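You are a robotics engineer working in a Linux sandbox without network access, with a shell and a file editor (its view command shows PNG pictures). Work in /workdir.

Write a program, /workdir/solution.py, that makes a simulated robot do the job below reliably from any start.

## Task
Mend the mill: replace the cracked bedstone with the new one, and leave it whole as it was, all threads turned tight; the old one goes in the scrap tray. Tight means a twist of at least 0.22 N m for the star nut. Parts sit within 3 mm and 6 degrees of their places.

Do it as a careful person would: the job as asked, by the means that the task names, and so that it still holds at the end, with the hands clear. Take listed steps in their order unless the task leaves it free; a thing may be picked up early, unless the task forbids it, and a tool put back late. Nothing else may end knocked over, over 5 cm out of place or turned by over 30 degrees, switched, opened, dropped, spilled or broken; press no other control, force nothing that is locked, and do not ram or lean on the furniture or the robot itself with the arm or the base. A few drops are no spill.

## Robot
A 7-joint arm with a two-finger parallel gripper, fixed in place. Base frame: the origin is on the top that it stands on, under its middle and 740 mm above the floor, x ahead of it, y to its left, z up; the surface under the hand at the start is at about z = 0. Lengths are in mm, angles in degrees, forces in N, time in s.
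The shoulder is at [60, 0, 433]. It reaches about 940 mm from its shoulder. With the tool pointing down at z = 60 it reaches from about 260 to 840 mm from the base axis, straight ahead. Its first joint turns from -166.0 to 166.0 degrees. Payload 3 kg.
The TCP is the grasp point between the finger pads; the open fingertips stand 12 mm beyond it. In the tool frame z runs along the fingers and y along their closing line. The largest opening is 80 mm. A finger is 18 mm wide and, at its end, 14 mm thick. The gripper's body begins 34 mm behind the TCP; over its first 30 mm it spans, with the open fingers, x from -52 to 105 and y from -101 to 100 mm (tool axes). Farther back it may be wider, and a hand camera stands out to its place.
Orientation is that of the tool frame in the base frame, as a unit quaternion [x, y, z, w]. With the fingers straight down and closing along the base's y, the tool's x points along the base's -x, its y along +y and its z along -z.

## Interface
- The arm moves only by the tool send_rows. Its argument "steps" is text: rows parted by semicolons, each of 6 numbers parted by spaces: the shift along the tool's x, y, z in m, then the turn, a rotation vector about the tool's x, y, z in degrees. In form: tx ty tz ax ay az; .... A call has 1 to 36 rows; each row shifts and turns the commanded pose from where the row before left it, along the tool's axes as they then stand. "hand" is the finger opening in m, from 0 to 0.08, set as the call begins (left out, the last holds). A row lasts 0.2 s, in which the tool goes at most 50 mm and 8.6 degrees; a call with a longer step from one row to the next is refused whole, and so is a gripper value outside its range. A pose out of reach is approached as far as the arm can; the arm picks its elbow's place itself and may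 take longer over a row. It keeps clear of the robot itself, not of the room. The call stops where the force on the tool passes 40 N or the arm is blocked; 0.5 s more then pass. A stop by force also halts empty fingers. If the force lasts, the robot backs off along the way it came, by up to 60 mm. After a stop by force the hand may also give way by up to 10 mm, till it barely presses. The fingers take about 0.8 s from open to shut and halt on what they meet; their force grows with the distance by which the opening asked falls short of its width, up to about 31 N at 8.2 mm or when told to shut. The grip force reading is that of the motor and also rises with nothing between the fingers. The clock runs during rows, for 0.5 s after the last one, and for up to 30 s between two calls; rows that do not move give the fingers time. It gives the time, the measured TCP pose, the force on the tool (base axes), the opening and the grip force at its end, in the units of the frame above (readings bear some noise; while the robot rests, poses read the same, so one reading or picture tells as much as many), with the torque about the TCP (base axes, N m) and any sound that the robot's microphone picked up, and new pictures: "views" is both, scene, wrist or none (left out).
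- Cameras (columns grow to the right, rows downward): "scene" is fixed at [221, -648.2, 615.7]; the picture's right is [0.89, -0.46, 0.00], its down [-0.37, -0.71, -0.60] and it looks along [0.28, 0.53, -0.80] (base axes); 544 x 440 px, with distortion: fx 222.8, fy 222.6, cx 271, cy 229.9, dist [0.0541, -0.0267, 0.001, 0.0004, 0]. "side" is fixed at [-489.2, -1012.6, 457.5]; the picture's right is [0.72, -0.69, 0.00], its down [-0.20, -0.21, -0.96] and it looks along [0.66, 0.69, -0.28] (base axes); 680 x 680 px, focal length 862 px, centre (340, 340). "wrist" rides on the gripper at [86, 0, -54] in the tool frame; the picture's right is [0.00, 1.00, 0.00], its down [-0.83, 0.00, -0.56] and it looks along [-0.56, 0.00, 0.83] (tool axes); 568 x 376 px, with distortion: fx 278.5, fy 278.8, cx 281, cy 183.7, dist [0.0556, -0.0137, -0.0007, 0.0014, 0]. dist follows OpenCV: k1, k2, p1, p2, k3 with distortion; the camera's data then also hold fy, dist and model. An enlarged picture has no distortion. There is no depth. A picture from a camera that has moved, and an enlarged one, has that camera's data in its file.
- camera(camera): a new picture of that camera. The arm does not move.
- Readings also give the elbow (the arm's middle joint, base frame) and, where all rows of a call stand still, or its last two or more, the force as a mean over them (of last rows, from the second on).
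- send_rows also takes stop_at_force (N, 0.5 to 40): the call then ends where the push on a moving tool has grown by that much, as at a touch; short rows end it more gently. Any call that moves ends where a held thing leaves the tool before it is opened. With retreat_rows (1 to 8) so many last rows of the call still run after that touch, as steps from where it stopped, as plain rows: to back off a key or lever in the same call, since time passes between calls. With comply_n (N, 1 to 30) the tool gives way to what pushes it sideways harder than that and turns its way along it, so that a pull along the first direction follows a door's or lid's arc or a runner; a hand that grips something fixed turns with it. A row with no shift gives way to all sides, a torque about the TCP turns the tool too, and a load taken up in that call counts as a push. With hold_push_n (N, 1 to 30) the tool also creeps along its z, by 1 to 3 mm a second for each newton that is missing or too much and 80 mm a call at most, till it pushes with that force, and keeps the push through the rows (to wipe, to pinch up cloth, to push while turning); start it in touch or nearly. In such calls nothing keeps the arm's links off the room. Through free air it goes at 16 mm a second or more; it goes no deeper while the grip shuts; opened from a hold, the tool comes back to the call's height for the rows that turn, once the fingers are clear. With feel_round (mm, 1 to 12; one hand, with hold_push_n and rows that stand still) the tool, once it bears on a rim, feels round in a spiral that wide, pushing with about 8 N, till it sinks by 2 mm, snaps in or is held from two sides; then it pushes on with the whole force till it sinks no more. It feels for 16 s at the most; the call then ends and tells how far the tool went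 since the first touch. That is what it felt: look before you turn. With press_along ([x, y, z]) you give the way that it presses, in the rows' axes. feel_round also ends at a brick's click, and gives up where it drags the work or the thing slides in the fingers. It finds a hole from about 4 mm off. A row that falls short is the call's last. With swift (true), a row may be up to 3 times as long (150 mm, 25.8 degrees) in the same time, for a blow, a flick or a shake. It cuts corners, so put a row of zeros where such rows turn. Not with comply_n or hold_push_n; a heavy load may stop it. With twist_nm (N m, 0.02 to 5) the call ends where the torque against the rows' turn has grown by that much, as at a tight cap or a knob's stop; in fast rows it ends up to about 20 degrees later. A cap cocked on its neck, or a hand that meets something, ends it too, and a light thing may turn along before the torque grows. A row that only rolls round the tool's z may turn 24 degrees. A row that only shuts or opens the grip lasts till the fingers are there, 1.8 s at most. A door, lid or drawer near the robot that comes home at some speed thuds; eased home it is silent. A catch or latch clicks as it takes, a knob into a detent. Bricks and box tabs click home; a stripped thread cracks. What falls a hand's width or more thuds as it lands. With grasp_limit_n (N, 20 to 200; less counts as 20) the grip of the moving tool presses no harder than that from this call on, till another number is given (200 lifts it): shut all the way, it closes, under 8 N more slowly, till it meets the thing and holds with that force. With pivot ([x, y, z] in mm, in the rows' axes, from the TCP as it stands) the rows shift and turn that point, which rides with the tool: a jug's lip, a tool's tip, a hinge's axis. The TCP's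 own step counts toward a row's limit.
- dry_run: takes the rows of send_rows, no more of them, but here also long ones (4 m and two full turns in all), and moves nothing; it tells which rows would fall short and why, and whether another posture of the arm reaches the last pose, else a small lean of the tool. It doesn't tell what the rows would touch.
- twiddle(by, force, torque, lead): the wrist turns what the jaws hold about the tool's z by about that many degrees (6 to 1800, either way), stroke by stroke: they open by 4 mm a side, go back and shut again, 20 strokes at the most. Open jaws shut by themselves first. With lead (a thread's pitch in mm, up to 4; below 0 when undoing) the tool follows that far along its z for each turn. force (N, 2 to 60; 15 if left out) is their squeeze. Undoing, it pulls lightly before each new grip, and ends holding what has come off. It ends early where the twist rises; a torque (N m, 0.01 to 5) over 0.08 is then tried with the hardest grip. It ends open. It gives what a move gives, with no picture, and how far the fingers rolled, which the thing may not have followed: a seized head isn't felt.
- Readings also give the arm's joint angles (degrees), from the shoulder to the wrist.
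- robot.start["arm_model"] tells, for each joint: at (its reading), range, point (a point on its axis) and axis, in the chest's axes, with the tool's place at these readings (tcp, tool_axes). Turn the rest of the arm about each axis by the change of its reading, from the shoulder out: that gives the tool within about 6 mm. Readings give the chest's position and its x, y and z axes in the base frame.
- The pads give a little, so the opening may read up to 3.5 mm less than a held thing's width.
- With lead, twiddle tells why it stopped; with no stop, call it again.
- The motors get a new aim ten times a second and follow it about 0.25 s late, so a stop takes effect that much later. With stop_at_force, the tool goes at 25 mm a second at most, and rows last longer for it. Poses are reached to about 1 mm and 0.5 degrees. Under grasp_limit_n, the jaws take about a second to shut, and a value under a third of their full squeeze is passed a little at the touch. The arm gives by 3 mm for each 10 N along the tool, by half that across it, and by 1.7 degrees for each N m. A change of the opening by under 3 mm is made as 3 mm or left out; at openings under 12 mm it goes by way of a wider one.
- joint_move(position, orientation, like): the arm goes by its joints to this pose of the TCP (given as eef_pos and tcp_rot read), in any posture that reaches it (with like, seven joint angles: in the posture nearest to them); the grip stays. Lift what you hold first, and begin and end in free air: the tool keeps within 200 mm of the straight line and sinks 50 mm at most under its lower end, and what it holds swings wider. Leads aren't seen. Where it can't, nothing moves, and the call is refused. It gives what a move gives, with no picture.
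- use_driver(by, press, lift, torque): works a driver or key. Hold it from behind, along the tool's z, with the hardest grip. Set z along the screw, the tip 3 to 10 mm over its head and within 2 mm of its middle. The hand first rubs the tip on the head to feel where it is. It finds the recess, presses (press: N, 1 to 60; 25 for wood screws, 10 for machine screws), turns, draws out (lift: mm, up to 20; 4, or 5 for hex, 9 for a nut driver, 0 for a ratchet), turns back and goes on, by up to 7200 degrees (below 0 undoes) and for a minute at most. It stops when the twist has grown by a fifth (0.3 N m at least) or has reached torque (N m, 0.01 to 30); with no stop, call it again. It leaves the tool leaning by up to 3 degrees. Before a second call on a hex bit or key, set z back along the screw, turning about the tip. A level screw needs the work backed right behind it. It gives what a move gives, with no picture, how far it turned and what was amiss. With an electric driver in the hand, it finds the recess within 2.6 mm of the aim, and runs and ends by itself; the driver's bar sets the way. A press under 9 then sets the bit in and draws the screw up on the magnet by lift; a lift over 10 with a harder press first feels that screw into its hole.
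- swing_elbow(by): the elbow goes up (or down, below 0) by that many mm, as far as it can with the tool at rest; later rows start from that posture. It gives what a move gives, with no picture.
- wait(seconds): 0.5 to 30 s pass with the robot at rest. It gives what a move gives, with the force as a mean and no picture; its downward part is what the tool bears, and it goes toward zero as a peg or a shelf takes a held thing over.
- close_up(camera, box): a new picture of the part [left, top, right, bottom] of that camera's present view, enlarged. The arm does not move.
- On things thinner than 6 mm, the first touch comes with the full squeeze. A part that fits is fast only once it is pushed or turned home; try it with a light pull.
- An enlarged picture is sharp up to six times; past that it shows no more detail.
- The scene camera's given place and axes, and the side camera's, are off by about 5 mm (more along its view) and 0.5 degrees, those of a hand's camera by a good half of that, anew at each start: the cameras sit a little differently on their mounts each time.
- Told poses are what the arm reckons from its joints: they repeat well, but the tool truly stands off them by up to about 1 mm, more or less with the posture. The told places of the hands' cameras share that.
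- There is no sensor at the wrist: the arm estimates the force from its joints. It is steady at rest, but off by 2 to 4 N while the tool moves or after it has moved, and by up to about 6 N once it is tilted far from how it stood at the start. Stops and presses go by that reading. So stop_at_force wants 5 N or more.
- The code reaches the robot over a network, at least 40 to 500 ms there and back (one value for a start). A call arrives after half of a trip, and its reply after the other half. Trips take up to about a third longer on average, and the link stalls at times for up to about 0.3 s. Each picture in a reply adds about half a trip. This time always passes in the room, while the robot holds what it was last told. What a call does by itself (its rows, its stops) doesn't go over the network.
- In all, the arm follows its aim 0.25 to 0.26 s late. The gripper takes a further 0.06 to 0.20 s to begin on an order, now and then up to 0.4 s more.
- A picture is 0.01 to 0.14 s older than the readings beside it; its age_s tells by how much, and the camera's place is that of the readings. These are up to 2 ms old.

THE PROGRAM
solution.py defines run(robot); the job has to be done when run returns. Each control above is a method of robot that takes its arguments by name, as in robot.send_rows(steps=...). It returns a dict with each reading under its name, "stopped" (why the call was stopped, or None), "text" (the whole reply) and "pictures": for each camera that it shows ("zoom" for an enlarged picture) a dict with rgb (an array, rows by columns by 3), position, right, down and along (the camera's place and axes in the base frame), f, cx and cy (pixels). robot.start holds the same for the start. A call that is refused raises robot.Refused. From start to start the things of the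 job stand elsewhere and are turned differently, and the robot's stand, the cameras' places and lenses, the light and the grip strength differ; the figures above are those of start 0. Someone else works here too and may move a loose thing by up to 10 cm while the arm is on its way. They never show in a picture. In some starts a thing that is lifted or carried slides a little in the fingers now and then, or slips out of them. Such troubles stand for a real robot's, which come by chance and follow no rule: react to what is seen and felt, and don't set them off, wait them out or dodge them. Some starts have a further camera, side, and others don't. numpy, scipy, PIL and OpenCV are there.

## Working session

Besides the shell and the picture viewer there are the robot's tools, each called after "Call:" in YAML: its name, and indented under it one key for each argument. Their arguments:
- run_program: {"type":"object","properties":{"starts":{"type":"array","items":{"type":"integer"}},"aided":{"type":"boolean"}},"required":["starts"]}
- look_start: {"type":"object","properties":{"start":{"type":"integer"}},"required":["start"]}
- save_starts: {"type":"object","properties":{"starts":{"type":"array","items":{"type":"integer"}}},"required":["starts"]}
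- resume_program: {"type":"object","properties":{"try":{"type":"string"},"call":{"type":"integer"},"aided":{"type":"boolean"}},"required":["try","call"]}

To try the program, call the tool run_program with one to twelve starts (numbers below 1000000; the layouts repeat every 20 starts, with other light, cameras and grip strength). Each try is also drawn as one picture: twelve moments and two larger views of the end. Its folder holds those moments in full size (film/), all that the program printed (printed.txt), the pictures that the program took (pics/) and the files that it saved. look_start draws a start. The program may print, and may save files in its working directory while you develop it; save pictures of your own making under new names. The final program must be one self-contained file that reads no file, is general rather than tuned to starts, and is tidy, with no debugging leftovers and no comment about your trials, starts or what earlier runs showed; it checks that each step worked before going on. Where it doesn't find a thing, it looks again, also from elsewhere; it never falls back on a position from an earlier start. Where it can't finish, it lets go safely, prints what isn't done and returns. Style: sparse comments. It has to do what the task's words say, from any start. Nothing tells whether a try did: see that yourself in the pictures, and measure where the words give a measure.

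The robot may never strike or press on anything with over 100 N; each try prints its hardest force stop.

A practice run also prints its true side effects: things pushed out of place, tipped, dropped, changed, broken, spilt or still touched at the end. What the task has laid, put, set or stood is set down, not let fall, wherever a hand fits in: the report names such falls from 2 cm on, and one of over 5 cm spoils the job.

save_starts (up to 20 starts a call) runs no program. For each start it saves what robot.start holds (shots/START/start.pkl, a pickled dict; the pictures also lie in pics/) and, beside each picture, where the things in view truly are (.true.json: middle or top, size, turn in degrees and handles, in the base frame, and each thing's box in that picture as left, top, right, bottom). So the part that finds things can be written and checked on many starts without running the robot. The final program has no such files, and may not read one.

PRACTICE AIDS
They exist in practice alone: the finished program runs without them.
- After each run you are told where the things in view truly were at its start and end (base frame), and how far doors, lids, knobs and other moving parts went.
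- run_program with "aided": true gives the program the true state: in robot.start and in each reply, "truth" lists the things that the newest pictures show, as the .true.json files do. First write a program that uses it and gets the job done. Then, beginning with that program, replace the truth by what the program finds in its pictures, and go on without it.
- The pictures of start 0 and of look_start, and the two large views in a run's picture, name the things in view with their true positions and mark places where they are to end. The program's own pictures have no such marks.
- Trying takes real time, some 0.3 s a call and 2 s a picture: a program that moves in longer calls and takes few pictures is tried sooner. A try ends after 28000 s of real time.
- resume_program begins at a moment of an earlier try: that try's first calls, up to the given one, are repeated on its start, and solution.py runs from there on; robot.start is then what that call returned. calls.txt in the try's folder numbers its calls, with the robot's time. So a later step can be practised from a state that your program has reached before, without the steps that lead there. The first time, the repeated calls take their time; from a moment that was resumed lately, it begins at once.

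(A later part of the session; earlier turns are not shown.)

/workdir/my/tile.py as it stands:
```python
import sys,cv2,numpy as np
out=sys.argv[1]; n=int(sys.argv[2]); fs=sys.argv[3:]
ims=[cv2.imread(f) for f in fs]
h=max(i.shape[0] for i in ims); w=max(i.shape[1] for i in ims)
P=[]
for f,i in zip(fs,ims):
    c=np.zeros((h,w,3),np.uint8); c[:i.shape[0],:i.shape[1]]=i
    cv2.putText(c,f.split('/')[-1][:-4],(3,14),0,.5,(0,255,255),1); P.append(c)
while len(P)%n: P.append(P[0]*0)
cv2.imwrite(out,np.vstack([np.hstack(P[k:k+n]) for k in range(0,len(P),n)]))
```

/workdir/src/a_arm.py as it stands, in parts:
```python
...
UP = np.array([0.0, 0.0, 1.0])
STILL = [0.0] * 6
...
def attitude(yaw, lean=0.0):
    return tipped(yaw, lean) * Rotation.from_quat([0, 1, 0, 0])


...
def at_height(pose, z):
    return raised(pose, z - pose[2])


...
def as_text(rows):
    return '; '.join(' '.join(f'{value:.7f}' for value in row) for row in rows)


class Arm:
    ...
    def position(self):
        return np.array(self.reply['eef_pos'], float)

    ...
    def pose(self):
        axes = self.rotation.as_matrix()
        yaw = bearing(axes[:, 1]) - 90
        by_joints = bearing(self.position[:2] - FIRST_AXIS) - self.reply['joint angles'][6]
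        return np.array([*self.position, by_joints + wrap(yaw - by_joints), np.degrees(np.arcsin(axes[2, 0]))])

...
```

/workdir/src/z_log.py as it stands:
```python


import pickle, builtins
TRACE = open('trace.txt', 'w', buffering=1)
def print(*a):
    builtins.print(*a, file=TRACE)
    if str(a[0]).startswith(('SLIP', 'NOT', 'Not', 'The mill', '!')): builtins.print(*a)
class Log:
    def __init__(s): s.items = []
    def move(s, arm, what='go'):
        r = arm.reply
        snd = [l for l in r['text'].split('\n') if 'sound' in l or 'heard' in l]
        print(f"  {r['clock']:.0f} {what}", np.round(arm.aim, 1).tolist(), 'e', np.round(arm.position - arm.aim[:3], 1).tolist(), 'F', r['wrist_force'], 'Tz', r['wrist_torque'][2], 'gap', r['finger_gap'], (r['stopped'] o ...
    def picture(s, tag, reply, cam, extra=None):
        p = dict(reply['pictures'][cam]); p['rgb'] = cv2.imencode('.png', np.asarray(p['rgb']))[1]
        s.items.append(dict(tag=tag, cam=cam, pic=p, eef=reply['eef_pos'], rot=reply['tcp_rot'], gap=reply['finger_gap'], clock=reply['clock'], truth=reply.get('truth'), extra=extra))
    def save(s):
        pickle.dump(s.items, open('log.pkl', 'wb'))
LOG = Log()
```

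```bash
cd /workdir; d=$(ls -d runs/*_start12 | tail -1); grep -v '^  ' $d/trace.txt | cut -c1-170
```

```text
it has come off its thread and is still held
HOLD star nut [0.4 0.3 1.2] twist -0.0 tilt 0
PARK star nut [ 400. -132.    0.] -21.4
HOLD star nut [-0.1 -0.6  4.3] twist 0.0 tilt 0
DOWN star nut 4.7
LEFT Place(origin=array([ 399., -132.,    0.]), yaw=-165.0, tilt=0)
HOLD brass collar [ 0.3 -0.1 -1.3] twist 0.0 tilt 1
PARK brass collar [ 490. -222.    0.] -20.3
HOLD brass collar [-0.4 -0.7 -0.6] twist 0.0 tilt 0
DOWN brass collar -0.5
LEFT Place(origin=array([ 489., -222.,    0.]), yaw=-90.0, tilt=0)
HOLD mill crank [ 0.7 -0.1 -0.7] twist 0.0 tilt 1
PARK mill crank [ 730. -102.    1.] -20.3
HOLD mill crank [0.4 0.2 0.4] twist 0.0 tilt 33
DOWN mill crank -0.1
LEFT Place(origin=array([729.        , -99.73328185,   2.72218206]), yaw=-90.0, tilt=35)
HOLD mill hopper [ 0.2 -0.4  1.2] twist 0.0 tilt 0
PARK mill hopper [ 370. -222.    0.] -19.7
HOLD mill hopper [-0.3  0.6  1.3] twist 0.0 tilt 0
DOWN mill hopper 0.8
LEFT Place(origin=array([ 369., -221.,    0.]), yaw=-90.0, tilt=0)
HOLD runner stone [-0.2 -0.3 -1. ] twist 0.0 tilt 0
PARK runner stone [400. -42.   0.] -6.1
HOLD runner stone [-0.1  0.3 -0.4] twist 0.0 tilt 0
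DOWN runner stone -0.3
LEFT Place(origin=array([399., -41.,   0.]), yaw=0.0, tilt=0)
HOLD cracked bedstone [ 0.2 -0.2  0.1] twist 0.0 tilt 0
HOLD cracked bedstone [1.3 0.3 0.9] twist 0.0 tilt 12
DOWN cracked bedstone -0.2
LEFT Place(origin=array([810.,  36.,   4.]), yaw=-135.0, tilt=0)
LOCATE new bedstone [0. 0. 0.] -100.0 0
HOLD new bedstone [-1.3 -0.8 -0.4] twist 0.0 tilt 0
HOLD new bedstone [-0.4 -0.2 -0.7] twist 0.0 tilt 0
HOLD new bedstone [-0.8  0.  -0.4] twist 0.0 tilt 0
SEAT new bedstone 0.2
SEATED Place(origin=array([500.,  58.,  55.]), yaw=-90.0, tilt=0)
LOCATE runner stone [-1.  1.  0.] 0.0 0
SLIP runner stone
{'runner stone': ([402.0, -43.0, 9.0], -1.0, 0)}
LOCATE runner stone [ 3. -2.  0.] -1.0 0
HOLD runner stone [ 0.7 -0.4 -0.4] twist 0.0 tilt 0
HOLD runner stone [ 0.2  0.7 -0.2] twist 0.0 tilt 0
HOLD runner stone [ 0.2  0.6 -0.2] twist 0.0 tilt 0
SEAT runner stone 74.8
SEATED Place(origin=array([500.,  59.,  73.]), yaw=1.0, tilt=0)
LOCATE mill hopper [-1.  1.  0.] -90.0 0
HOLD mill hopper [ 0.6 -0.9 -1.2] twist 0.0 tilt 0
HOLD mill hopper [ 0.6 -0.   0.8] twist -4.0 tilt 0
HOLD mill hopper [ 0.4 -0.4  0. ] twist -4.0 tilt 0
SEAT mill hopper -0.2
SEATED Place(origin=array([500.,  58.,  50.]), yaw=-94.0, tilt=0)
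LOCATE mill crank [-1.   2.3  1.7] -90.0 35
HOLD mill crank [-0.2  0.4 -1.3] twist -1.0 tilt 35
HOLD mill crank [ 4.9 -0.5 -1.4] twist 0.0 tilt 7
HOLD mill crank [ 5.2 -0.7 -1. ] twist 0.0 tilt 7
SEAT mill crank 77.6
SEATED Place(origin=array([797.42933702,  51.99756719,  35.69929273]), yaw=179.0, tilt=68)
LOCATE brass collar [-1.  0.  0.] -90.0 0
HOLD brass collar [ 1.  -0.3 -1.3] twist 0.0 tilt 0
HOLD brass collar [ 0.2 -0.4 -0.8] twist 0.0 tilt 0
HOLD brass collar [ 0.2 -0.3 -1. ] twist 0.0 tilt 0
SEAT brass collar 20.5
SEATED Place(origin=array([500.,  58.,  91.]), yaw=-85.0, tilt=0)
LOCATE star nut [-1.  0.  0.] -166.0 0
HOLD star nut [ 1.1 -0.7  0.2] twist 0.0 tilt 0
HOLD star nut [1.  0.2 0. ] twist 0.0 tilt 1
HOLD star nut [ 1.2 -0.  -0.2] twist 0.0 tilt 1
SEAT star nut -0.3
NUT {'name': 'star nut', 'centre': [500.0, 58.0, 172.0], 'size': [40.0, 36.0, 20.0], 'yaw': -60.0, 'tilt': 0, 'foot_top_z': [162.0, 182.0]}
NUT {'name': 'star nut', 'centre': [500.0, 58.0, 171.0], 'size': [40.0, 36.0, 20.0], 'yaw': 60.0, 'tilt': 0, 'foot_top_z': [161.0, 181.0]}
NUT {'name': 'star nut', 'centre': [500.0, 58.0, 170.0], 'size': [40.0, 36.0, 20.0], 'yaw': 179.0, 'tilt': 0, 'foot_top_z': [160.0, 180.0]}
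NUT {'name': 'star nut', 'centre': [500.0, 58.0, 169.0], 'size': [40.0, 36.0, 20.0], 'yaw': -61.0, 'tilt': 0, 'foot_top_z': [159.0, 179.0]}
NUT {'name': 'star nut', 'centre': [500.0, 58.0, 168.0], 'size': [40.0, 36.0, 20.0], 'yaw': 59.0, 'tilt': 0, 'foot_top_z': [158.0, 178.0]}
NUT {'name': 'star nut', 'centre': [500.0, 58.0, 167.0], 'size': [40.0, 36.0, 20.0], 'yaw': 179.0, 'tilt': 0, 'foot_top_z': [157.0, 177.0]}
NUT {'name': 'star nut', 'centre': [500.0, 58.0, 166.0], 'size': [40.0, 36.0, 20.0], 'yaw': -61.0, 'tilt': 0, 'foot_top_z': [156.0, 176.0]}
the twist at the wrist rose to the torque asked for
clock: 634.0
eef_pos: [499.3, 57.7, 166.1]
tcp_rot: [-0.485, 0.875, 0.004, -0.002]
wrist_force: [-1.2, 2.4, -1.2]
mean force: [-1.19, 2.33, -1.13]
wrist_torque: [-0.29, -0.03, -0.06]
finger_gap: 55.1
finger_force: 0.0
joint angles: [-102.8, -36.8, 118.9, 141.9, 63.0, 36.5, -93.9]
elbow: [179.0, 200.1, 662.0]
chest position: [0.1, -0.0, 433.0]
chest axes: [[1.0, 0.0, 0.0], [0.0, 1.0, 0.0], [0.0, 0.0, 1.0]]
fingers rolled: 469.0
strokes: 5
stopped: the twist at the wrist rose to the torque asked for
```

View /workdir/runs/013_start12/film.png

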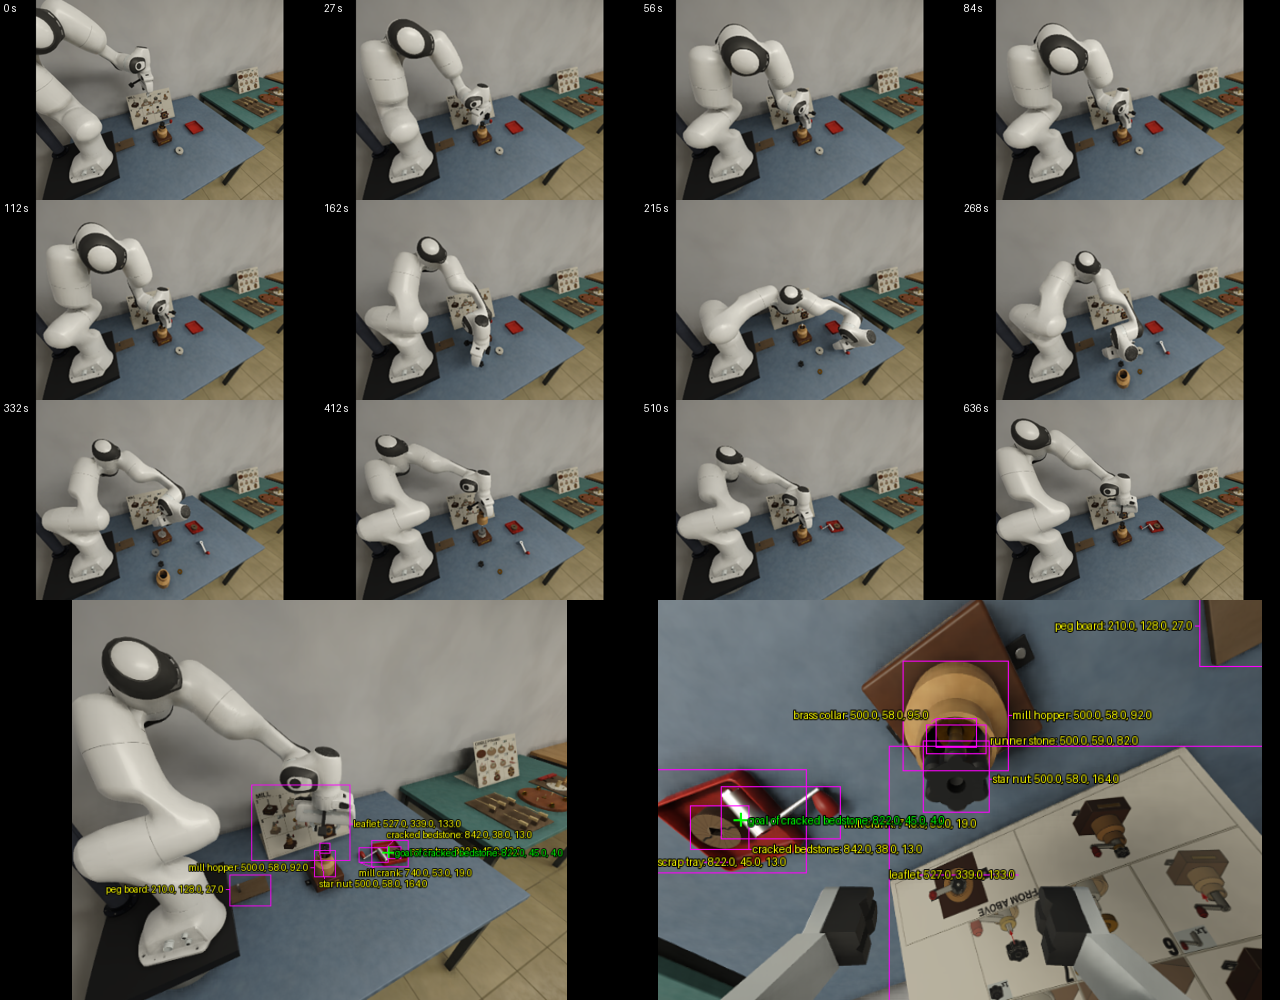

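```bash
cd /workdir; d=runs/013_start12; awk '/LOCATE runner stone \[-1/,/LOCATE brass/' $d/trace.txt | cut -c1-175; sed -n '1,5p' $d/calls.txt | cut -c1-150
```

```text
LOCATE runner stone [-1.  1.  0.] 0.0 0
  350 go [399.0, -41.0, 130.0, -120.0, 45.0] e [-0.8, 1.5, 0.5] F [1.1, -0.6, -0.4] Tz 0.08 gap 79.0 
  352 go [399.0, -41.0, 45.0, -120.0, 45.0] e [-0.8, 1.4, 0.5] F [0.3, -0.6, 1.7] Tz -0.03 gap 79.0 
  354 go [399.0, -41.0, 20.0, -120.0, 45.0] e [-1.0, 1.3, 0.5] F [2.3, 1.9, 0.8] Tz 0.04 gap 79.0 
  355 jaws [399.0, -41.0, 20.0, -120.0, 45.0] e [-1.0, 1.3, 0.5] F [2.4, 1.5, 1.1] Tz 0.08 gap 55.5 
  356 go [399.0, -41.0, 20.0, -120.0, 45.0] e [-1.0, 1.3, 0.5] F [2.4, 1.9, 1.1] Tz 0.07 gap 55.5 
  358 go [397.8, -39.6, 33.1, -120.2, 44.7] e [0.0, 0.0, 0.0] F [2.1, -0.7, 2.6] Tz 0.07 gap 8.4 stopped in row 1: the held thing left the tool; the commanded pose is 
SLIP runner stone
  360 jaws [397.8, -39.6, 33.1, -120.2, 44.7] e [-0.2, 0.2, 0.0] F [2.3, -1.0, 2.9] Tz 0.09 gap 79.4 
  362 go [397.8, -39.6, 130.0, -120.2, 44.7] e [-0.2, -0.1, -0.6] F [1.2, -0.2, 1.6] Tz -0.07 gap 79.4 
{'runner stone': ([402.0, -43.0, 9.0], -1.0, 0)}
  365 go [399.0, -41.0, 130.0, -120.0, 45.0] e [0.9, 0.0, -0.6] F [1.2, 1.8, 1.5] Tz 0.12 gap 79.4 
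  366 go [399.0, -41.0, 130.0, -120.0, 45.0] e [0.6, -0.1, -0.3] F [0.8, 1.7, 1.5] Tz 0.03 gap 79.4 
LOCATE runner stone [ 3. -2.  0.] -1.0 0
  368 go [402.0, -43.0, 130.0, -135.0, 45.0] e [0.6, 0.0, -0.5] F [1.8, 0.3, -0.2] Tz -0.19 gap 79.4 
  369 go [402.0, -43.0, 45.0, -135.0, 45.0] e [-0.1, 0.0, -0.7] F [1.6, 0.6, 0.5] Tz -0.12 gap 79.4 
  371 go [402.0, -43.0, 20.0, -135.0, 45.0] e [0.0, 0.4, -0.5] F [0.3, 0.4, 0.8] Tz -0.17 gap 79.4 
  372 jaws [402.0, -43.0, 20.0, -135.0, 45.0] e [-0.2, 0.4, -0.4] F [0.2, 0.8, 1.2] Tz -0.2 gap 55.5 
  374 go [402.0, -43.0, 20.0, -135.0, 45.0] e [-0.2, 0.3, -0.4] F [0.3, 0.7, 0.9] Tz -0.18 gap 55.5 
  375 go [402.0, -43.0, 32.0, -135.0, 45.0] e [0.2, 0.3, -0.2] F [0.9, 0.9, -2.5] Tz -0.2 gap 55.5 
  377 go [402.0, -43.0, 80.0, -135.0, 45.0] e [0.2, -0.5, 0.5] F [0.7, -1.2, 0.1] Tz -0.17 gap 55.5 
  378 go [402.0, -43.0, 80.0, -135.0, 45.0] e [0.2, -0.5, 0.2] F [0.6, -1.2, 0.2] Tz -0.16 gap 55.5 
HOLD runner stone [ 0.7 -0.4 -0.4] twist 0.0 tilt 0
  381 go [500.0, 58.0, 213.0, -134.0, 45.0] e [0.8, -0.3, -0.4] F [1.1, 1.7, -1.5] Tz -0.1 gap 55.5 
  382 go [500.0, 58.0, 213.0, -134.0, 45.0] e [0.6, -0.5, -0.3] F [1.1, 1.8, -1.7] Tz -0.11 gap 55.5 
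HOLD runner stone [ 0.2  0.7 -0.2] twist 0.0 tilt 0
  383 go [500.0, 58.0, 194.0, -134.0, 45.0] e [0.8, -0.5, -0.4] F [1.2, 1.4, -0.8] Tz -0.14 gap 55.5 
  384 go [500.0, 58.0, 194.0, -134.0, 45.0] e [0.7, -0.6, -0.3] F [1.0, 1.7, -0.7] Tz -0.16 gap 55.5 
HOLD runner stone [ 0.2  0.6 -0.2] twist 0.0 tilt 0
  386 go [500.0, 58.0, 167.3, -134.0, 45.0] e [0.8, -0.2, 0.0] F [-0.5, 1.1, -1.2] Tz -0.1 gap 55.5 stopped in row 1: the force on the tool changed by as much as was aske
SEAT runner stone 74.8
  388 jaws [500.0, 58.0, 167.3, -134.0, 45.0] e [0.8, -0.2, 0.0] F [-0.6, 1.3, -0.3] Tz -0.15 gap 79.4 
  390 go [500.0, 58.0, 225.0, -134.0, 45.0] e [0.2, -0.2, 0.1] F [1.3, 1.1, -1.4] Tz -0.24 gap 79.4 
SEATED Place(origin=array([500.,  59.,  73.]), yaw=1.0, tilt=0)
  395 go [370.0, -222.0, 196.0, -0.0, 0.0] e [1.1, -0.9, -1.1] F [-0.7, 2.3, -0.3] Tz -0.24 gap 79.4 
  396 go [370.0, -222.0, 196.0, -0.0, 0.0] e [1.0, -0.6, -1.0] F [-0.7, 2.4, -0.3] Tz -0.23 gap 79.4 
LOCATE mill hopper [-1.  1.  0.] -90.0 0
  398 go [369.0, -221.0, 196.0, 0.0, 0.0] e [0.9, -1.0, -1.1] F [0.9, 3.0, -0.7] Tz -0.28 gap 79.4 
  399 go [369.0, -221.0, 111.0, 0.0, 0.0] e [0.2, 0.4, -1.0] F [-0.3, 1.9, 0.0] Tz -0.21 gap 79.4 
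  401 go [369.0, -221.0, 86.0, 0.0, 0.0] e [0.9, 0.2, -1.2] F [0.3, 3.3, -0.8] Tz -0.18 gap 79.4 
  403 jaws [369.0, -221.0, 86.0, 0.0, 0.0] e [0.9, 0.3, -1.1] F [1.4, 2.7, -0.6] Tz -0.18 gap 53.6 
  404 go [369.0, -221.0, 86.0, 0.0, 0.0] e [0.9, 0.3, -1.1] F [1.4, 2.5, -0.6] Tz -0.21 gap 53.6 
  406 go [369.0, -221.0, 98.0, 0.0, 0.0] e [0.8, 0.2, -0.8] F [-0.2, 2.9, -1.4] Tz -0.1 gap 53.6 
  407 go [369.0, -221.0, 146.0, 0.0, 0.0] e [0.8, -0.3, -1.0] F [1.3, -1.3, -1.8] Tz -0.19 gap 53.6 
  408 go [369.0, -221.0, 146.0, 0.0, 0.0] e [0.9, -0.6, -1.2] F [1.2, -1.3, -1.7] Tz -0.19 gap 53.6 
HOLD mill hopper [ 0.6 -0.9 -1.2] twist 0.0 tilt 0
  412 go [500.0, 58.0, 279.0, 0.0, 0.0] e [0.9, -0.3, 0.0] F [0.4, -0.8, -0.8] Tz -0.09 gap 53.2 
  413 go [500.0, 58.0, 279.0, 0.0, 0.0] e [0.9, -0.3, -0.2] F [0.1, -0.5, -0.9] Tz -0.11 gap 53.2 
HOLD mill hopper [ 0.6 -0.   0.8] twist -4.0 tilt 0
  414 go [500.0, 58.0, 260.0, 0.0, 0.0] e [0.8, 0.0, -0.2] F [-0.3, 2.2, 0.2] Tz 0.01 gap 53.2 
  415 go [500.0, 58.0, 260.0, 0.0, 0.0] e [0.7, 0.1, 0.0] F [-0.3, 2.2, 0.1] Tz 0.0 gap 53.2 
HOLD mill hopper [ 0.4 -0.4  0. ] twist -4.0 tilt 0
  422 go [500.0, 58.0, 135.8, 0.0, 0.0] e [1.1, 0.0, 0.0] F [-1.1, 0.7, -1.5] Tz -0.21 gap 53.2 stopped in row 4: the force on the tool changed by as much as was aske
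SEAT mill hopper -0.2
  423 jaws [500.0, 58.0, 135.8, 0.0, 0.0] e [1.1, 0.1, 0.0] F [-1.0, 0.8, -1.1] Tz -0.21 gap 77.1 
  425 go [500.0, 58.0, 225.0, 0.0, 0.0] e [0.5, -0.4, 0.1] F [-0.6, 1.2, -2.0] Tz -0.17 gap 77.1 
SEATED Place(origin=array([500.,  58.,  50.]), yaw=-94.0, tilt=0)
  429 go [730.0, -135.8, 164.1, -90.0, 32.5] e [1.0, -0.4, -1.0] F [-0.7, 1.5, 1.2] Tz -0.06 gap 77.1 
  431 go [730.0, -135.8, 164.1, -90.0, 32.5] e [1.2, 0.2, -0.9] F [0.4, 1.3, 1.2] Tz -0.01 gap 77.1 
LOCATE mill crank [-1.   2.3  1.7] -90.0 35
  432 go [729.0, -133.6, 165.9, -90.0, 32.5] e [0.7, -0.7, -0.7] F [1.3, 0.3, 1.5] Tz -0.19 gap 77.1 
  433 go [729.0, -133.6, 80.9, -90.0, 32.5] e [0.8, -0.4, -1.0] F [1.1, 0.7, -0.3] Tz -0.03 gap 46.4 
  435 go [729.0, -133.6, 55.9, -90.0, 32.5] e [0.8, 0.1, -1.2] F [1.3, 1.0, 0.4] Tz -0.05 gap 46.4 
  437 jaws [729.0, -133.6, 55.9, -90.0, 32.5] e [1.0, 0.3, -1.0] F [1.8, 1.1, 0.6] Tz -0.05 gap 22.8 
  438 go [729.0, -133.6, 55.9, -90.0, 32.5] e [1.0, 0.3, -1.0] F [1.8, 1.3, 0.7] Tz -0.03 gap 22.8 
  440 go [729.0, -133.6, 67.9, -90.0, 32.5] e [0.6, 0.6, -1.2] F [0.8, 1.9, -2.3] Tz -0.12 gap 22.8 
  441 go [729.0, -133.6, 115.9, -90.0, 32.5] e [0.5, -0.0, -1.3] F [1.9, 1.5, -1.2] Tz -0.09 gap 22.8 
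  442 go [729.0, -133.6, 115.9, -90.0, 32.5] e [0.6, -0.3, -1.1] F [1.5, 1.8, -1.3] Tz -0.07 gap 22.8 
HOLD mill crank [-0.2  0.4 -1.3] twist -1.0 tilt 35
  447 go [500.0, 58.0, 256.0, 0.0, 0.0] e [0.4, -0.5, -0.2] F [-0.3, 3.0, -1.1] Tz -0.11 gap 22.8 
  448 go [500.0, 58.0, 256.0, 0.0, 0.0] e [0.4, -0.5, -0.5] F [0.2, 2.1, -0.5] Tz 0.0 gap 22.8 
HOLD mill crank [ 4.9 -0.5 -1.4] twist 0.0 tilt 7
  449 go [500.0, 58.0, 237.0, 0.0, 0.0] e [0.7, -0.3, 0.3] F [1.3, 2.6, -1.2] Tz -0.12 gap 22.8 
  450 go [500.0, 58.0, 237.0, 0.0, 0.0] e [0.7, -0.3, -0.1] F [0.9, 2.3, -1.4] Tz -0.08 gap 22.8 
HOLD mill crank [ 5.2 -0.7 -1. ] twist 0.0 tilt 7
  452 go [500.0, 58.0, 225.6, 0.0, 0.0] e [1.1, -0.1, 0.0] F [1.3, 3.6, 0.7] Tz -0.14 gap 22.8 stopped in row 1: the force on the tool changed by as much as was aske
SEAT mill crank 77.6
  454 jaws [500.0, 58.0, 225.6, 0.0, 0.0] e [1.1, -0.2, 0.0] F [1.1, 3.0, 0.1] Tz -0.15 gap 46.7  heard: thud
  455 go [500.0, 58.0, 225.0, 0.0, 0.0] e [1.1, -0.1, -0.4] F [0.6, 2.3, -0.1] Tz -0.12 gap 46.7 
SEATED Place(origin=array([797.42933702,  51.99756719,  35.69929273]), yaw=179.0, tilt=68)
  459 go [490.0, -222.0, 123.0, -0.0, 0.0] e [1.0, -0.1, -0.9] F [0.0, 1.8, -0.6] Tz -0.14 gap 46.7 
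  460 go [490.0, -222.0, 123.0, -0.0, 0.0] e [1.0, 0.0, -0.8] F [0.1, 1.8, -0.6] Tz -0.13 gap 46.7 
LOCATE brass collar [-1.  0.  0.] -90.0 0
1 2.4 s send_rows
2 2.8 s dry_run
3 5.2 s send_rows
4 5.6 s dry_run
5 7.8 s send_rows
```

```bash
cd /workdir; d=runs/013_start12; awk '$2>=383 && $2<=386' $d/calls.txt; awk '$2>=447 && $2<=452' $d/calls.txt;  grep -B4 "SEAT brass\|SEAT star\|SEAT new" $d/trace.txt | grep go | cut -c1-100; python3 my/tile.py my/t.png 3 runs/010_start12/pics/171_zoom.png runs/009_start12/pics/113_zoom.png runs/008_start12/pics/079_zoom.png
```

```text
201 384.1 s send_rows
236 447.0 s send_rows
237 448.1 s send_rows
238 449.3 s send_rows
239 450.5 s send_rows
  334 go [500.0, 58.0, 194.0, -80.0, 45.0] e [0.0, 1.0, 1.1] F [2.1, 1.7, 0.4] Tz 0.1 gap 55.1 
  335 go [500.0, 58.0, 194.0, -80.0, 45.0] e [-0.2, 0.9, 1.3] F [2.2, 1.7, 0.3] Tz 0.14 gap 55.1 
  341 go [500.0, 58.0, 74.7, -80.0, 45.0] e [-0.4, 1.1, 0.0] F [3.8, 0.6, 2.9] Tz 0.28 gap 55.1 stop
  478 go [500.0, 58.0, 187.0, 0.0, 0.0] e [1.2, -0.9, -0.2] F [-0.4, 1.0, 0.0] Tz -0.06 gap 29.3 
  479 go [500.0, 58.0, 187.0, 0.0, 0.0] e [1.2, -0.7, 0.0] F [-0.4, 1.2, 0.0] Tz -0.06 gap 29.3 
  481 go [500.0, 58.0, 179.5, 0.0, 0.0] e [1.0, -0.4, 0.0] F [0.5, 2.5, -0.4] Tz -0.15 gap 29.3 stop
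  506 go [500.0, 58.0, 187.0, 0.0, 0.0] e [1.4, -0.2, -0.4] F [-1.2, 1.3, 0.5] Tz 0.08 gap 35.7 
  507 go [500.0, 58.0, 187.0, 0.0, 0.0] e [1.3, 0.0, -0.2] F [-1.3, 1.3, 0.4] Tz 0.08 gap 35.7 
  509 go [500.0, 58.0, 176.2, 0.0, 0.0] e [0.9, 0.5, 0.0] F [-1.0, -0.3, 1.3] Tz -0.11 gap 35.7 stop
```

View /workdir/my/t.png

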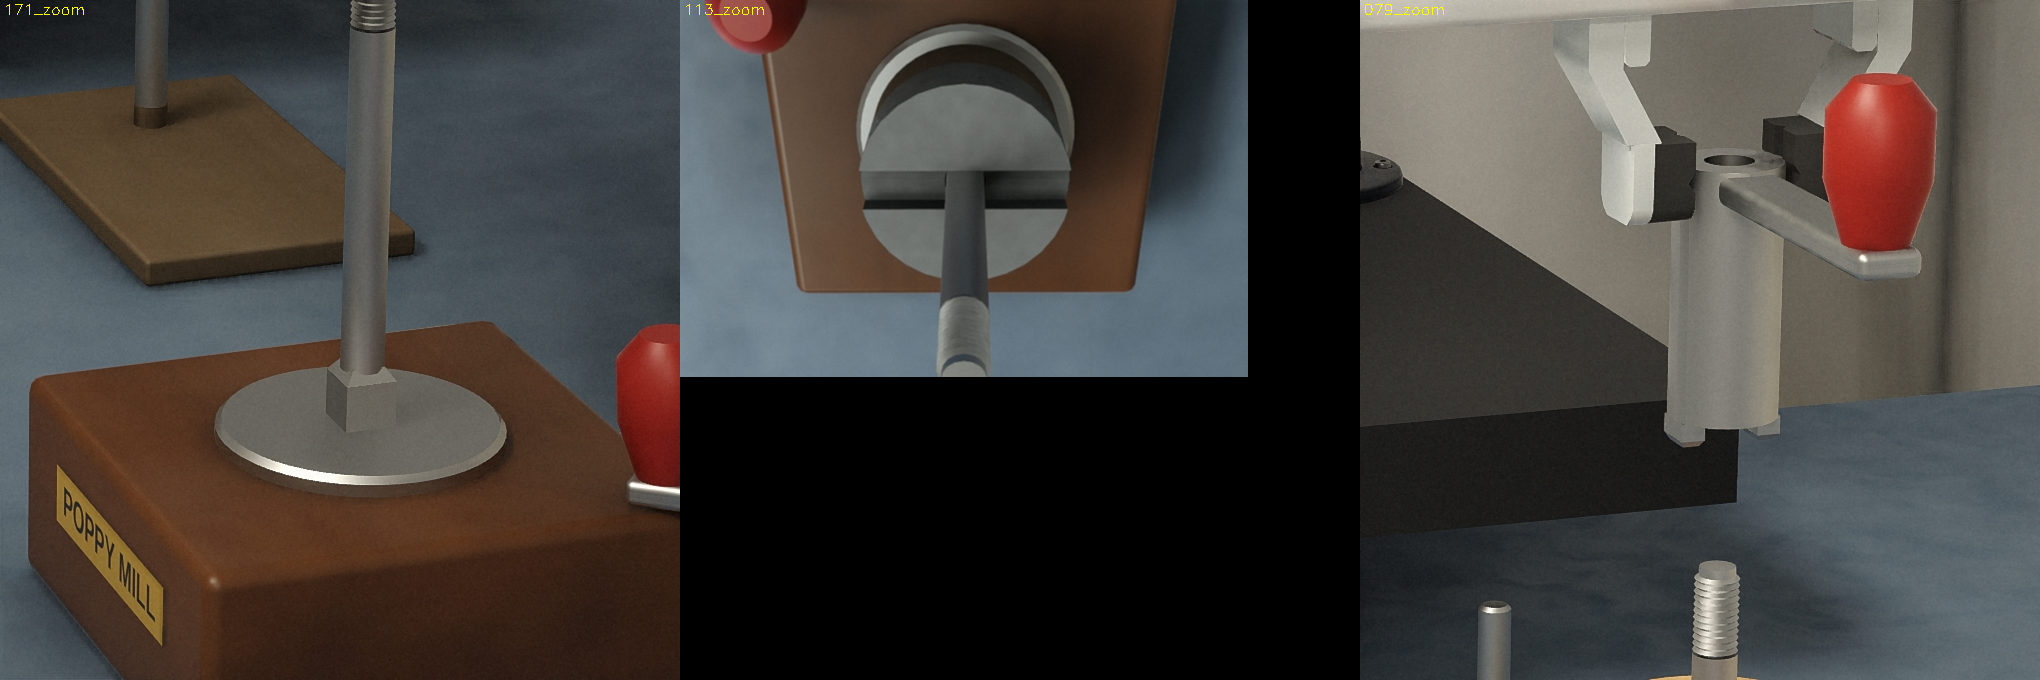

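```bash
cd /workdir; cat > my/e8.py <<'E'

def tr(robot, name):
    r = robot.camera(camera='side')
    t = {t['name']: t for t in r['truth']}.get(name)
    return t and (t['centre'], t['yaw'], t['tilt'])
def run(robot):
    a = Arm(robot); a.aim = np.array([500, 58, 194, -134, 45.])
    down = attitude(-134, 45).inv().apply(-UP).tolist()
    for off in ((0, 0), (-1, 0), (1, 0), (0, 2), (-3, 0), (2, -2)):
        top = np.array([500 + off[0], 58 + off[1], 194, -134, 45.])
        print('OFFSET', off)
        a.move(top, pause=1)
        for k in range(3):
            if a.move(at_height(a.aim, 140), stop_at_force=12): break
            print('  stuck at', a.position[2] - 20, a.reply['wrist_force'])
            a.reply = robot.send_rows(steps=as_text([STILL] * 3), hold_push_n=10, feel_round=3, press_along=down)
            print('  feel', a.reply['clock'], a.reply['eef_pos'], a.reply['wrist_force'], a.reply['stopped'], a.reply['text'].split('\n')[-1][:250])
            a.aim = a.pose()
        print('  truth', tr(robot, 'runner stone'), a.position, a.pose()[3:].round(1))
        a.move(at_height(a.aim, 194), step=15)
        if a.gap < 50: break
    print(a.reply['text'])
E
cat src/a_arm.py my/e8.py src/z_log.py > solution.py
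```

```text
(no output)
```

Call:
resume_program:
  try: "013_start12"
  call: 201
  aided: true

```text
start 12: the program ran to its end; ended at 450 s after 30 calls; force stops 0; side effects: pm runner is still touched; picture: runs/014_start12/film.png
truly, at the start (base frame, mm): new bedstone middle [563.0, -103.0, 9.0], turned -100.0 degrees; runner stone middle [500.0, 58.0, 81.0], turned 0.0 degrees; mill hopper middle [500.0, 58.0, 92.0], turned 0.0 degrees; mill crank middle [537.0, 58.0, 132.0], turned 0.0 degrees; brass collar middle [500.0, 58.0, 150.0], turned 0.0 degrees; star nut middle [500.0, 58.0, 164.0], turned 0.0 degrees; scrap tray top [810.0, 38.0, 4.0], turned 0.0 degrees; leaflet middle [527.0, 339.0, 133.0], turned 0.0 degrees; peg board middle [210.0, 128.0, 27.0], turned 0.0 degrees
truly, at the end (base frame, mm): new bedstone middle [500.0, 58.0, 64.0], turned -90.0 degrees; runner stone middle [500.0, 58.0, 181.0], turned -1.0 degrees; mill hopper middle [369.0, -221.0, 42.0], turned -90.0 degrees; mill crank middle [729.0, -157.0, 20.0], turned -90.0 degrees; brass collar middle [489.0, -222.0, 4.0], turned -90.0 degrees; star nut middle [399.0, -132.0, 10.0], turned -166.0 degrees; cracked bedstone middle [810.0, 36.0, 13.0], turned -135.0 degrees; scrap tray top [810.0, 38.0, 4.0], turned 0.0 degrees; leaflet middle [527.0, 339.0, 133.0], turned 0.0 degrees; peg board middle [210.0, 128.0, 27.0], turned 0.0 degrees; scrap tray middle [810.0, 38.0, 13.0], turned 0.0 degrees
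```

```bash
cd /workdir; d=$(ls -d runs/*_start12 | tail -1); cut -c1-330 $d/trace.txt | sed 's/stopped in row/S/; s/the force on the tool.*//' | head -70
```

```text
OFFSET (0, 0)
  386 go [500.0, 58.0, 194.0, -134.0, 45.0] e [0.6, -0.7, -0.5] F [1.1, 1.7, -0.7] Tz -0.16 gap 55.5 
  388 go [500.0, 58.0, 140.0, -134.0, 45.0] e [0.5, 0.0, -0.1] F [-0.1, 1.1, -0.6] Tz -0.08 gap 55.5 
  truth ([500.0, 58.0, 128.0], -2.0, 0) [500.5  58.  139.9] [-134.2   44.9]
  390 go [500.0, 58.0, 194.0, -134.0, 45.0] e [0.4, -0.1, 0.0] F [1.8, 0.4, -0.5] Tz -0.08 gap 55.5 
OFFSET (-1, 0)
  392 go [499.0, 58.0, 194.0, -134.0, 45.0] e [0.6, 0.1, -0.4] F [1.5, -0.2, -0.1] Tz -0.03 gap 55.5 
  395 go [499.0, 58.0, 140.0, -134.0, 45.0] e [0.8, -0.1, -0.7] F [0.8, 0.3, -0.8] Tz -0.02 gap 55.5 
  truth ([500.0, 58.0, 128.0], -2.0, 1) [499.8  57.9 139.3] [-134.2   44.9]
  397 go [499.0, 58.0, 194.0, -134.0, 45.0] e [0.6, 0.0, 0.0] F [1.6, -0.2, -1.9] Tz -0.13 gap 55.5 
OFFSET (1, 0)
  398 go [501.0, 58.0, 194.0, -134.0, 45.0] e [0.3, -0.8, -0.8] F [0.8, -0.2, -1.3] Tz -0.11 gap 55.5 
  399 go [501.0, 58.0, 188.6, -134.0, 45.0] e [0.3, -0.7, 0.0] F [0.3, 0.0, 2.0] Tz -0.14 gap 55.5 S 1: 
  stuck at 168.6 [0.3, 0.0, 2.0]
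  feel 407.8 [500.3, 58.5, 108.6] [3.0, -1.3, 0.5] None chest axes: [[1.0, 0.0, 0.0], [0.0, 1.0, 0.0], [0.0, 0.0, 1.0]]
  410 go [500.3, 58.5, 140.0, -134.2, 45.0] e [-0.4, -0.1, 0.0] F [0.1, 0.7, -1.4] Tz -0.33 gap 55.5 
  truth ([500.0, 58.0, 128.0], -2.0, 2) [499.9  58.4 140. ] [-134.2   45. ]
  412 go [500.3, 58.5, 194.0, -134.2, 45.0] e [-0.8, 0.6, -0.2] F [1.8, -2.0, -0.2] Tz 0.08 gap 55.5 
OFFSET (0, 2)
  413 go [500.0, 60.0, 194.0, -134.0, 45.0] e [-0.9, 0.3, 0.4] F [1.3, -1.7, -0.6] Tz 0.01 gap 55.5 
  416 go [500.0, 60.0, 140.0, -134.0, 45.0] e [-0.5, -0.9, 0.4] F [4.3, -4.3, 0.7] Tz 0.13 gap 55.5 
  truth ([500.0, 59.0, 128.0], -2.0, 2) [499.5  59.1 140.4] [-134.2   45.1]
  418 go [500.0, 60.0, 194.0, -134.0, 45.0] e [-0.6, 0.5, -0.1] F [1.2, 0.6, -0.5] Tz -0.14 gap 55.5 
OFFSET (-3, 0)
  419 go [497.0, 58.0, 194.0, -134.0, 45.0] e [-0.8, 0.2, -0.5] F [0.0, 1.4, -0.3] Tz -0.35 gap 55.5 
  421 go [497.0, 58.0, 190.1, -134.0, 45.0] e [-0.5, 0.0, 0.0] F [0.2, -0.5, -0.5] Tz -0.08 gap 55.5 S 1: 
  stuck at 170.1 [0.2, -0.5, -0.5]
  feel 430.4 [499.6, 58.0, 109.8] [0.0, 1.0, 0.8] None chest axes: [[1.0, 0.0, 0.0], [0.0, 1.0, 0.0], [0.0, 0.0, 1.0]]
  432 go [499.6, 58.0, 140.0, -134.0, 45.5] e [-0.5, 0.3, 0.4] F [0.8, -0.8, 0.4] Tz -0.23 gap 55.5 
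  truth ([499.0, 58.0, 128.0], -2.0, 0) [499.1  58.3 140.4] [-134.    45.4]
  434 go [499.6, 58.0, 194.0, -134.0, 45.5] e [-0.7, 0.8, -0.2] F [-0.4, -1.9, -2.6] Tz -0.26 gap 55.5 
OFFSET (2, -2)
  436 go [502.0, 56.0, 194.0, -134.0, 45.0] e [-0.1, -0.1, 0.3] F [0.5, -0.1, -1.7] Tz -0.07 gap 55.5 
  437 go [502.0, 56.0, 189.6, -134.0, 45.0] e [0.0, 0.0, 0.0] F [-0.2, -1.1, 0.8] Tz -0.17 gap 55.5 S 1: 
  stuck at 169.6 [-0.2, -1.1, 0.8]
  feel 446.3 [500.4, 58.2, 110.3] [2.9, -0.4, 0.4] None chest axes: [[1.0, 0.0, 0.0], [0.0, 1.0, 0.0], [0.0, 0.0, 1.0]]
  448 go [500.4, 58.2, 140.0, -134.0, 45.0] e [-0.2, -0.2, -1.0] F [1.0, -1.7, 0.1] Tz -0.07 gap 55.5 
  truth ([500.0, 58.0, 127.0], -1.0, 1) [500.2  58.  139. ] [-134.   45.]
  450 go [500.4, 58.2, 194.0, -134.0, 45.0] e [-0.6, -0.3, -0.8] F [0.2, -1.4, 0.5] Tz 0.03 gap 55.5 
clock: 450.3
eef_pos: [499.8, 57.9, 193.2]
tcp_rot: [0.849, 0.363, 0.354, -0.147]
wrist_force: [0.2, -1.4, 0.5]
wrist_torque: [-0.03, 0.0, 0.03]
finger_gap: 55.5
finger_force: 28.7
joint angles: [-99.4, -37.7, 106.5, 153.1, 123.0, 61.8, 43.2]
elbow: [173.1, 195.8, 669.1]
joints allow a turn about the tool's z of: [80.0, -280.0]
chest position: [0.1, -0.0, 433.0]
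chest axes: [[1.0, 0.0, 0.0], [0.0, 1.0, 0.0], [0.0, 0.0, 1.0]]
```

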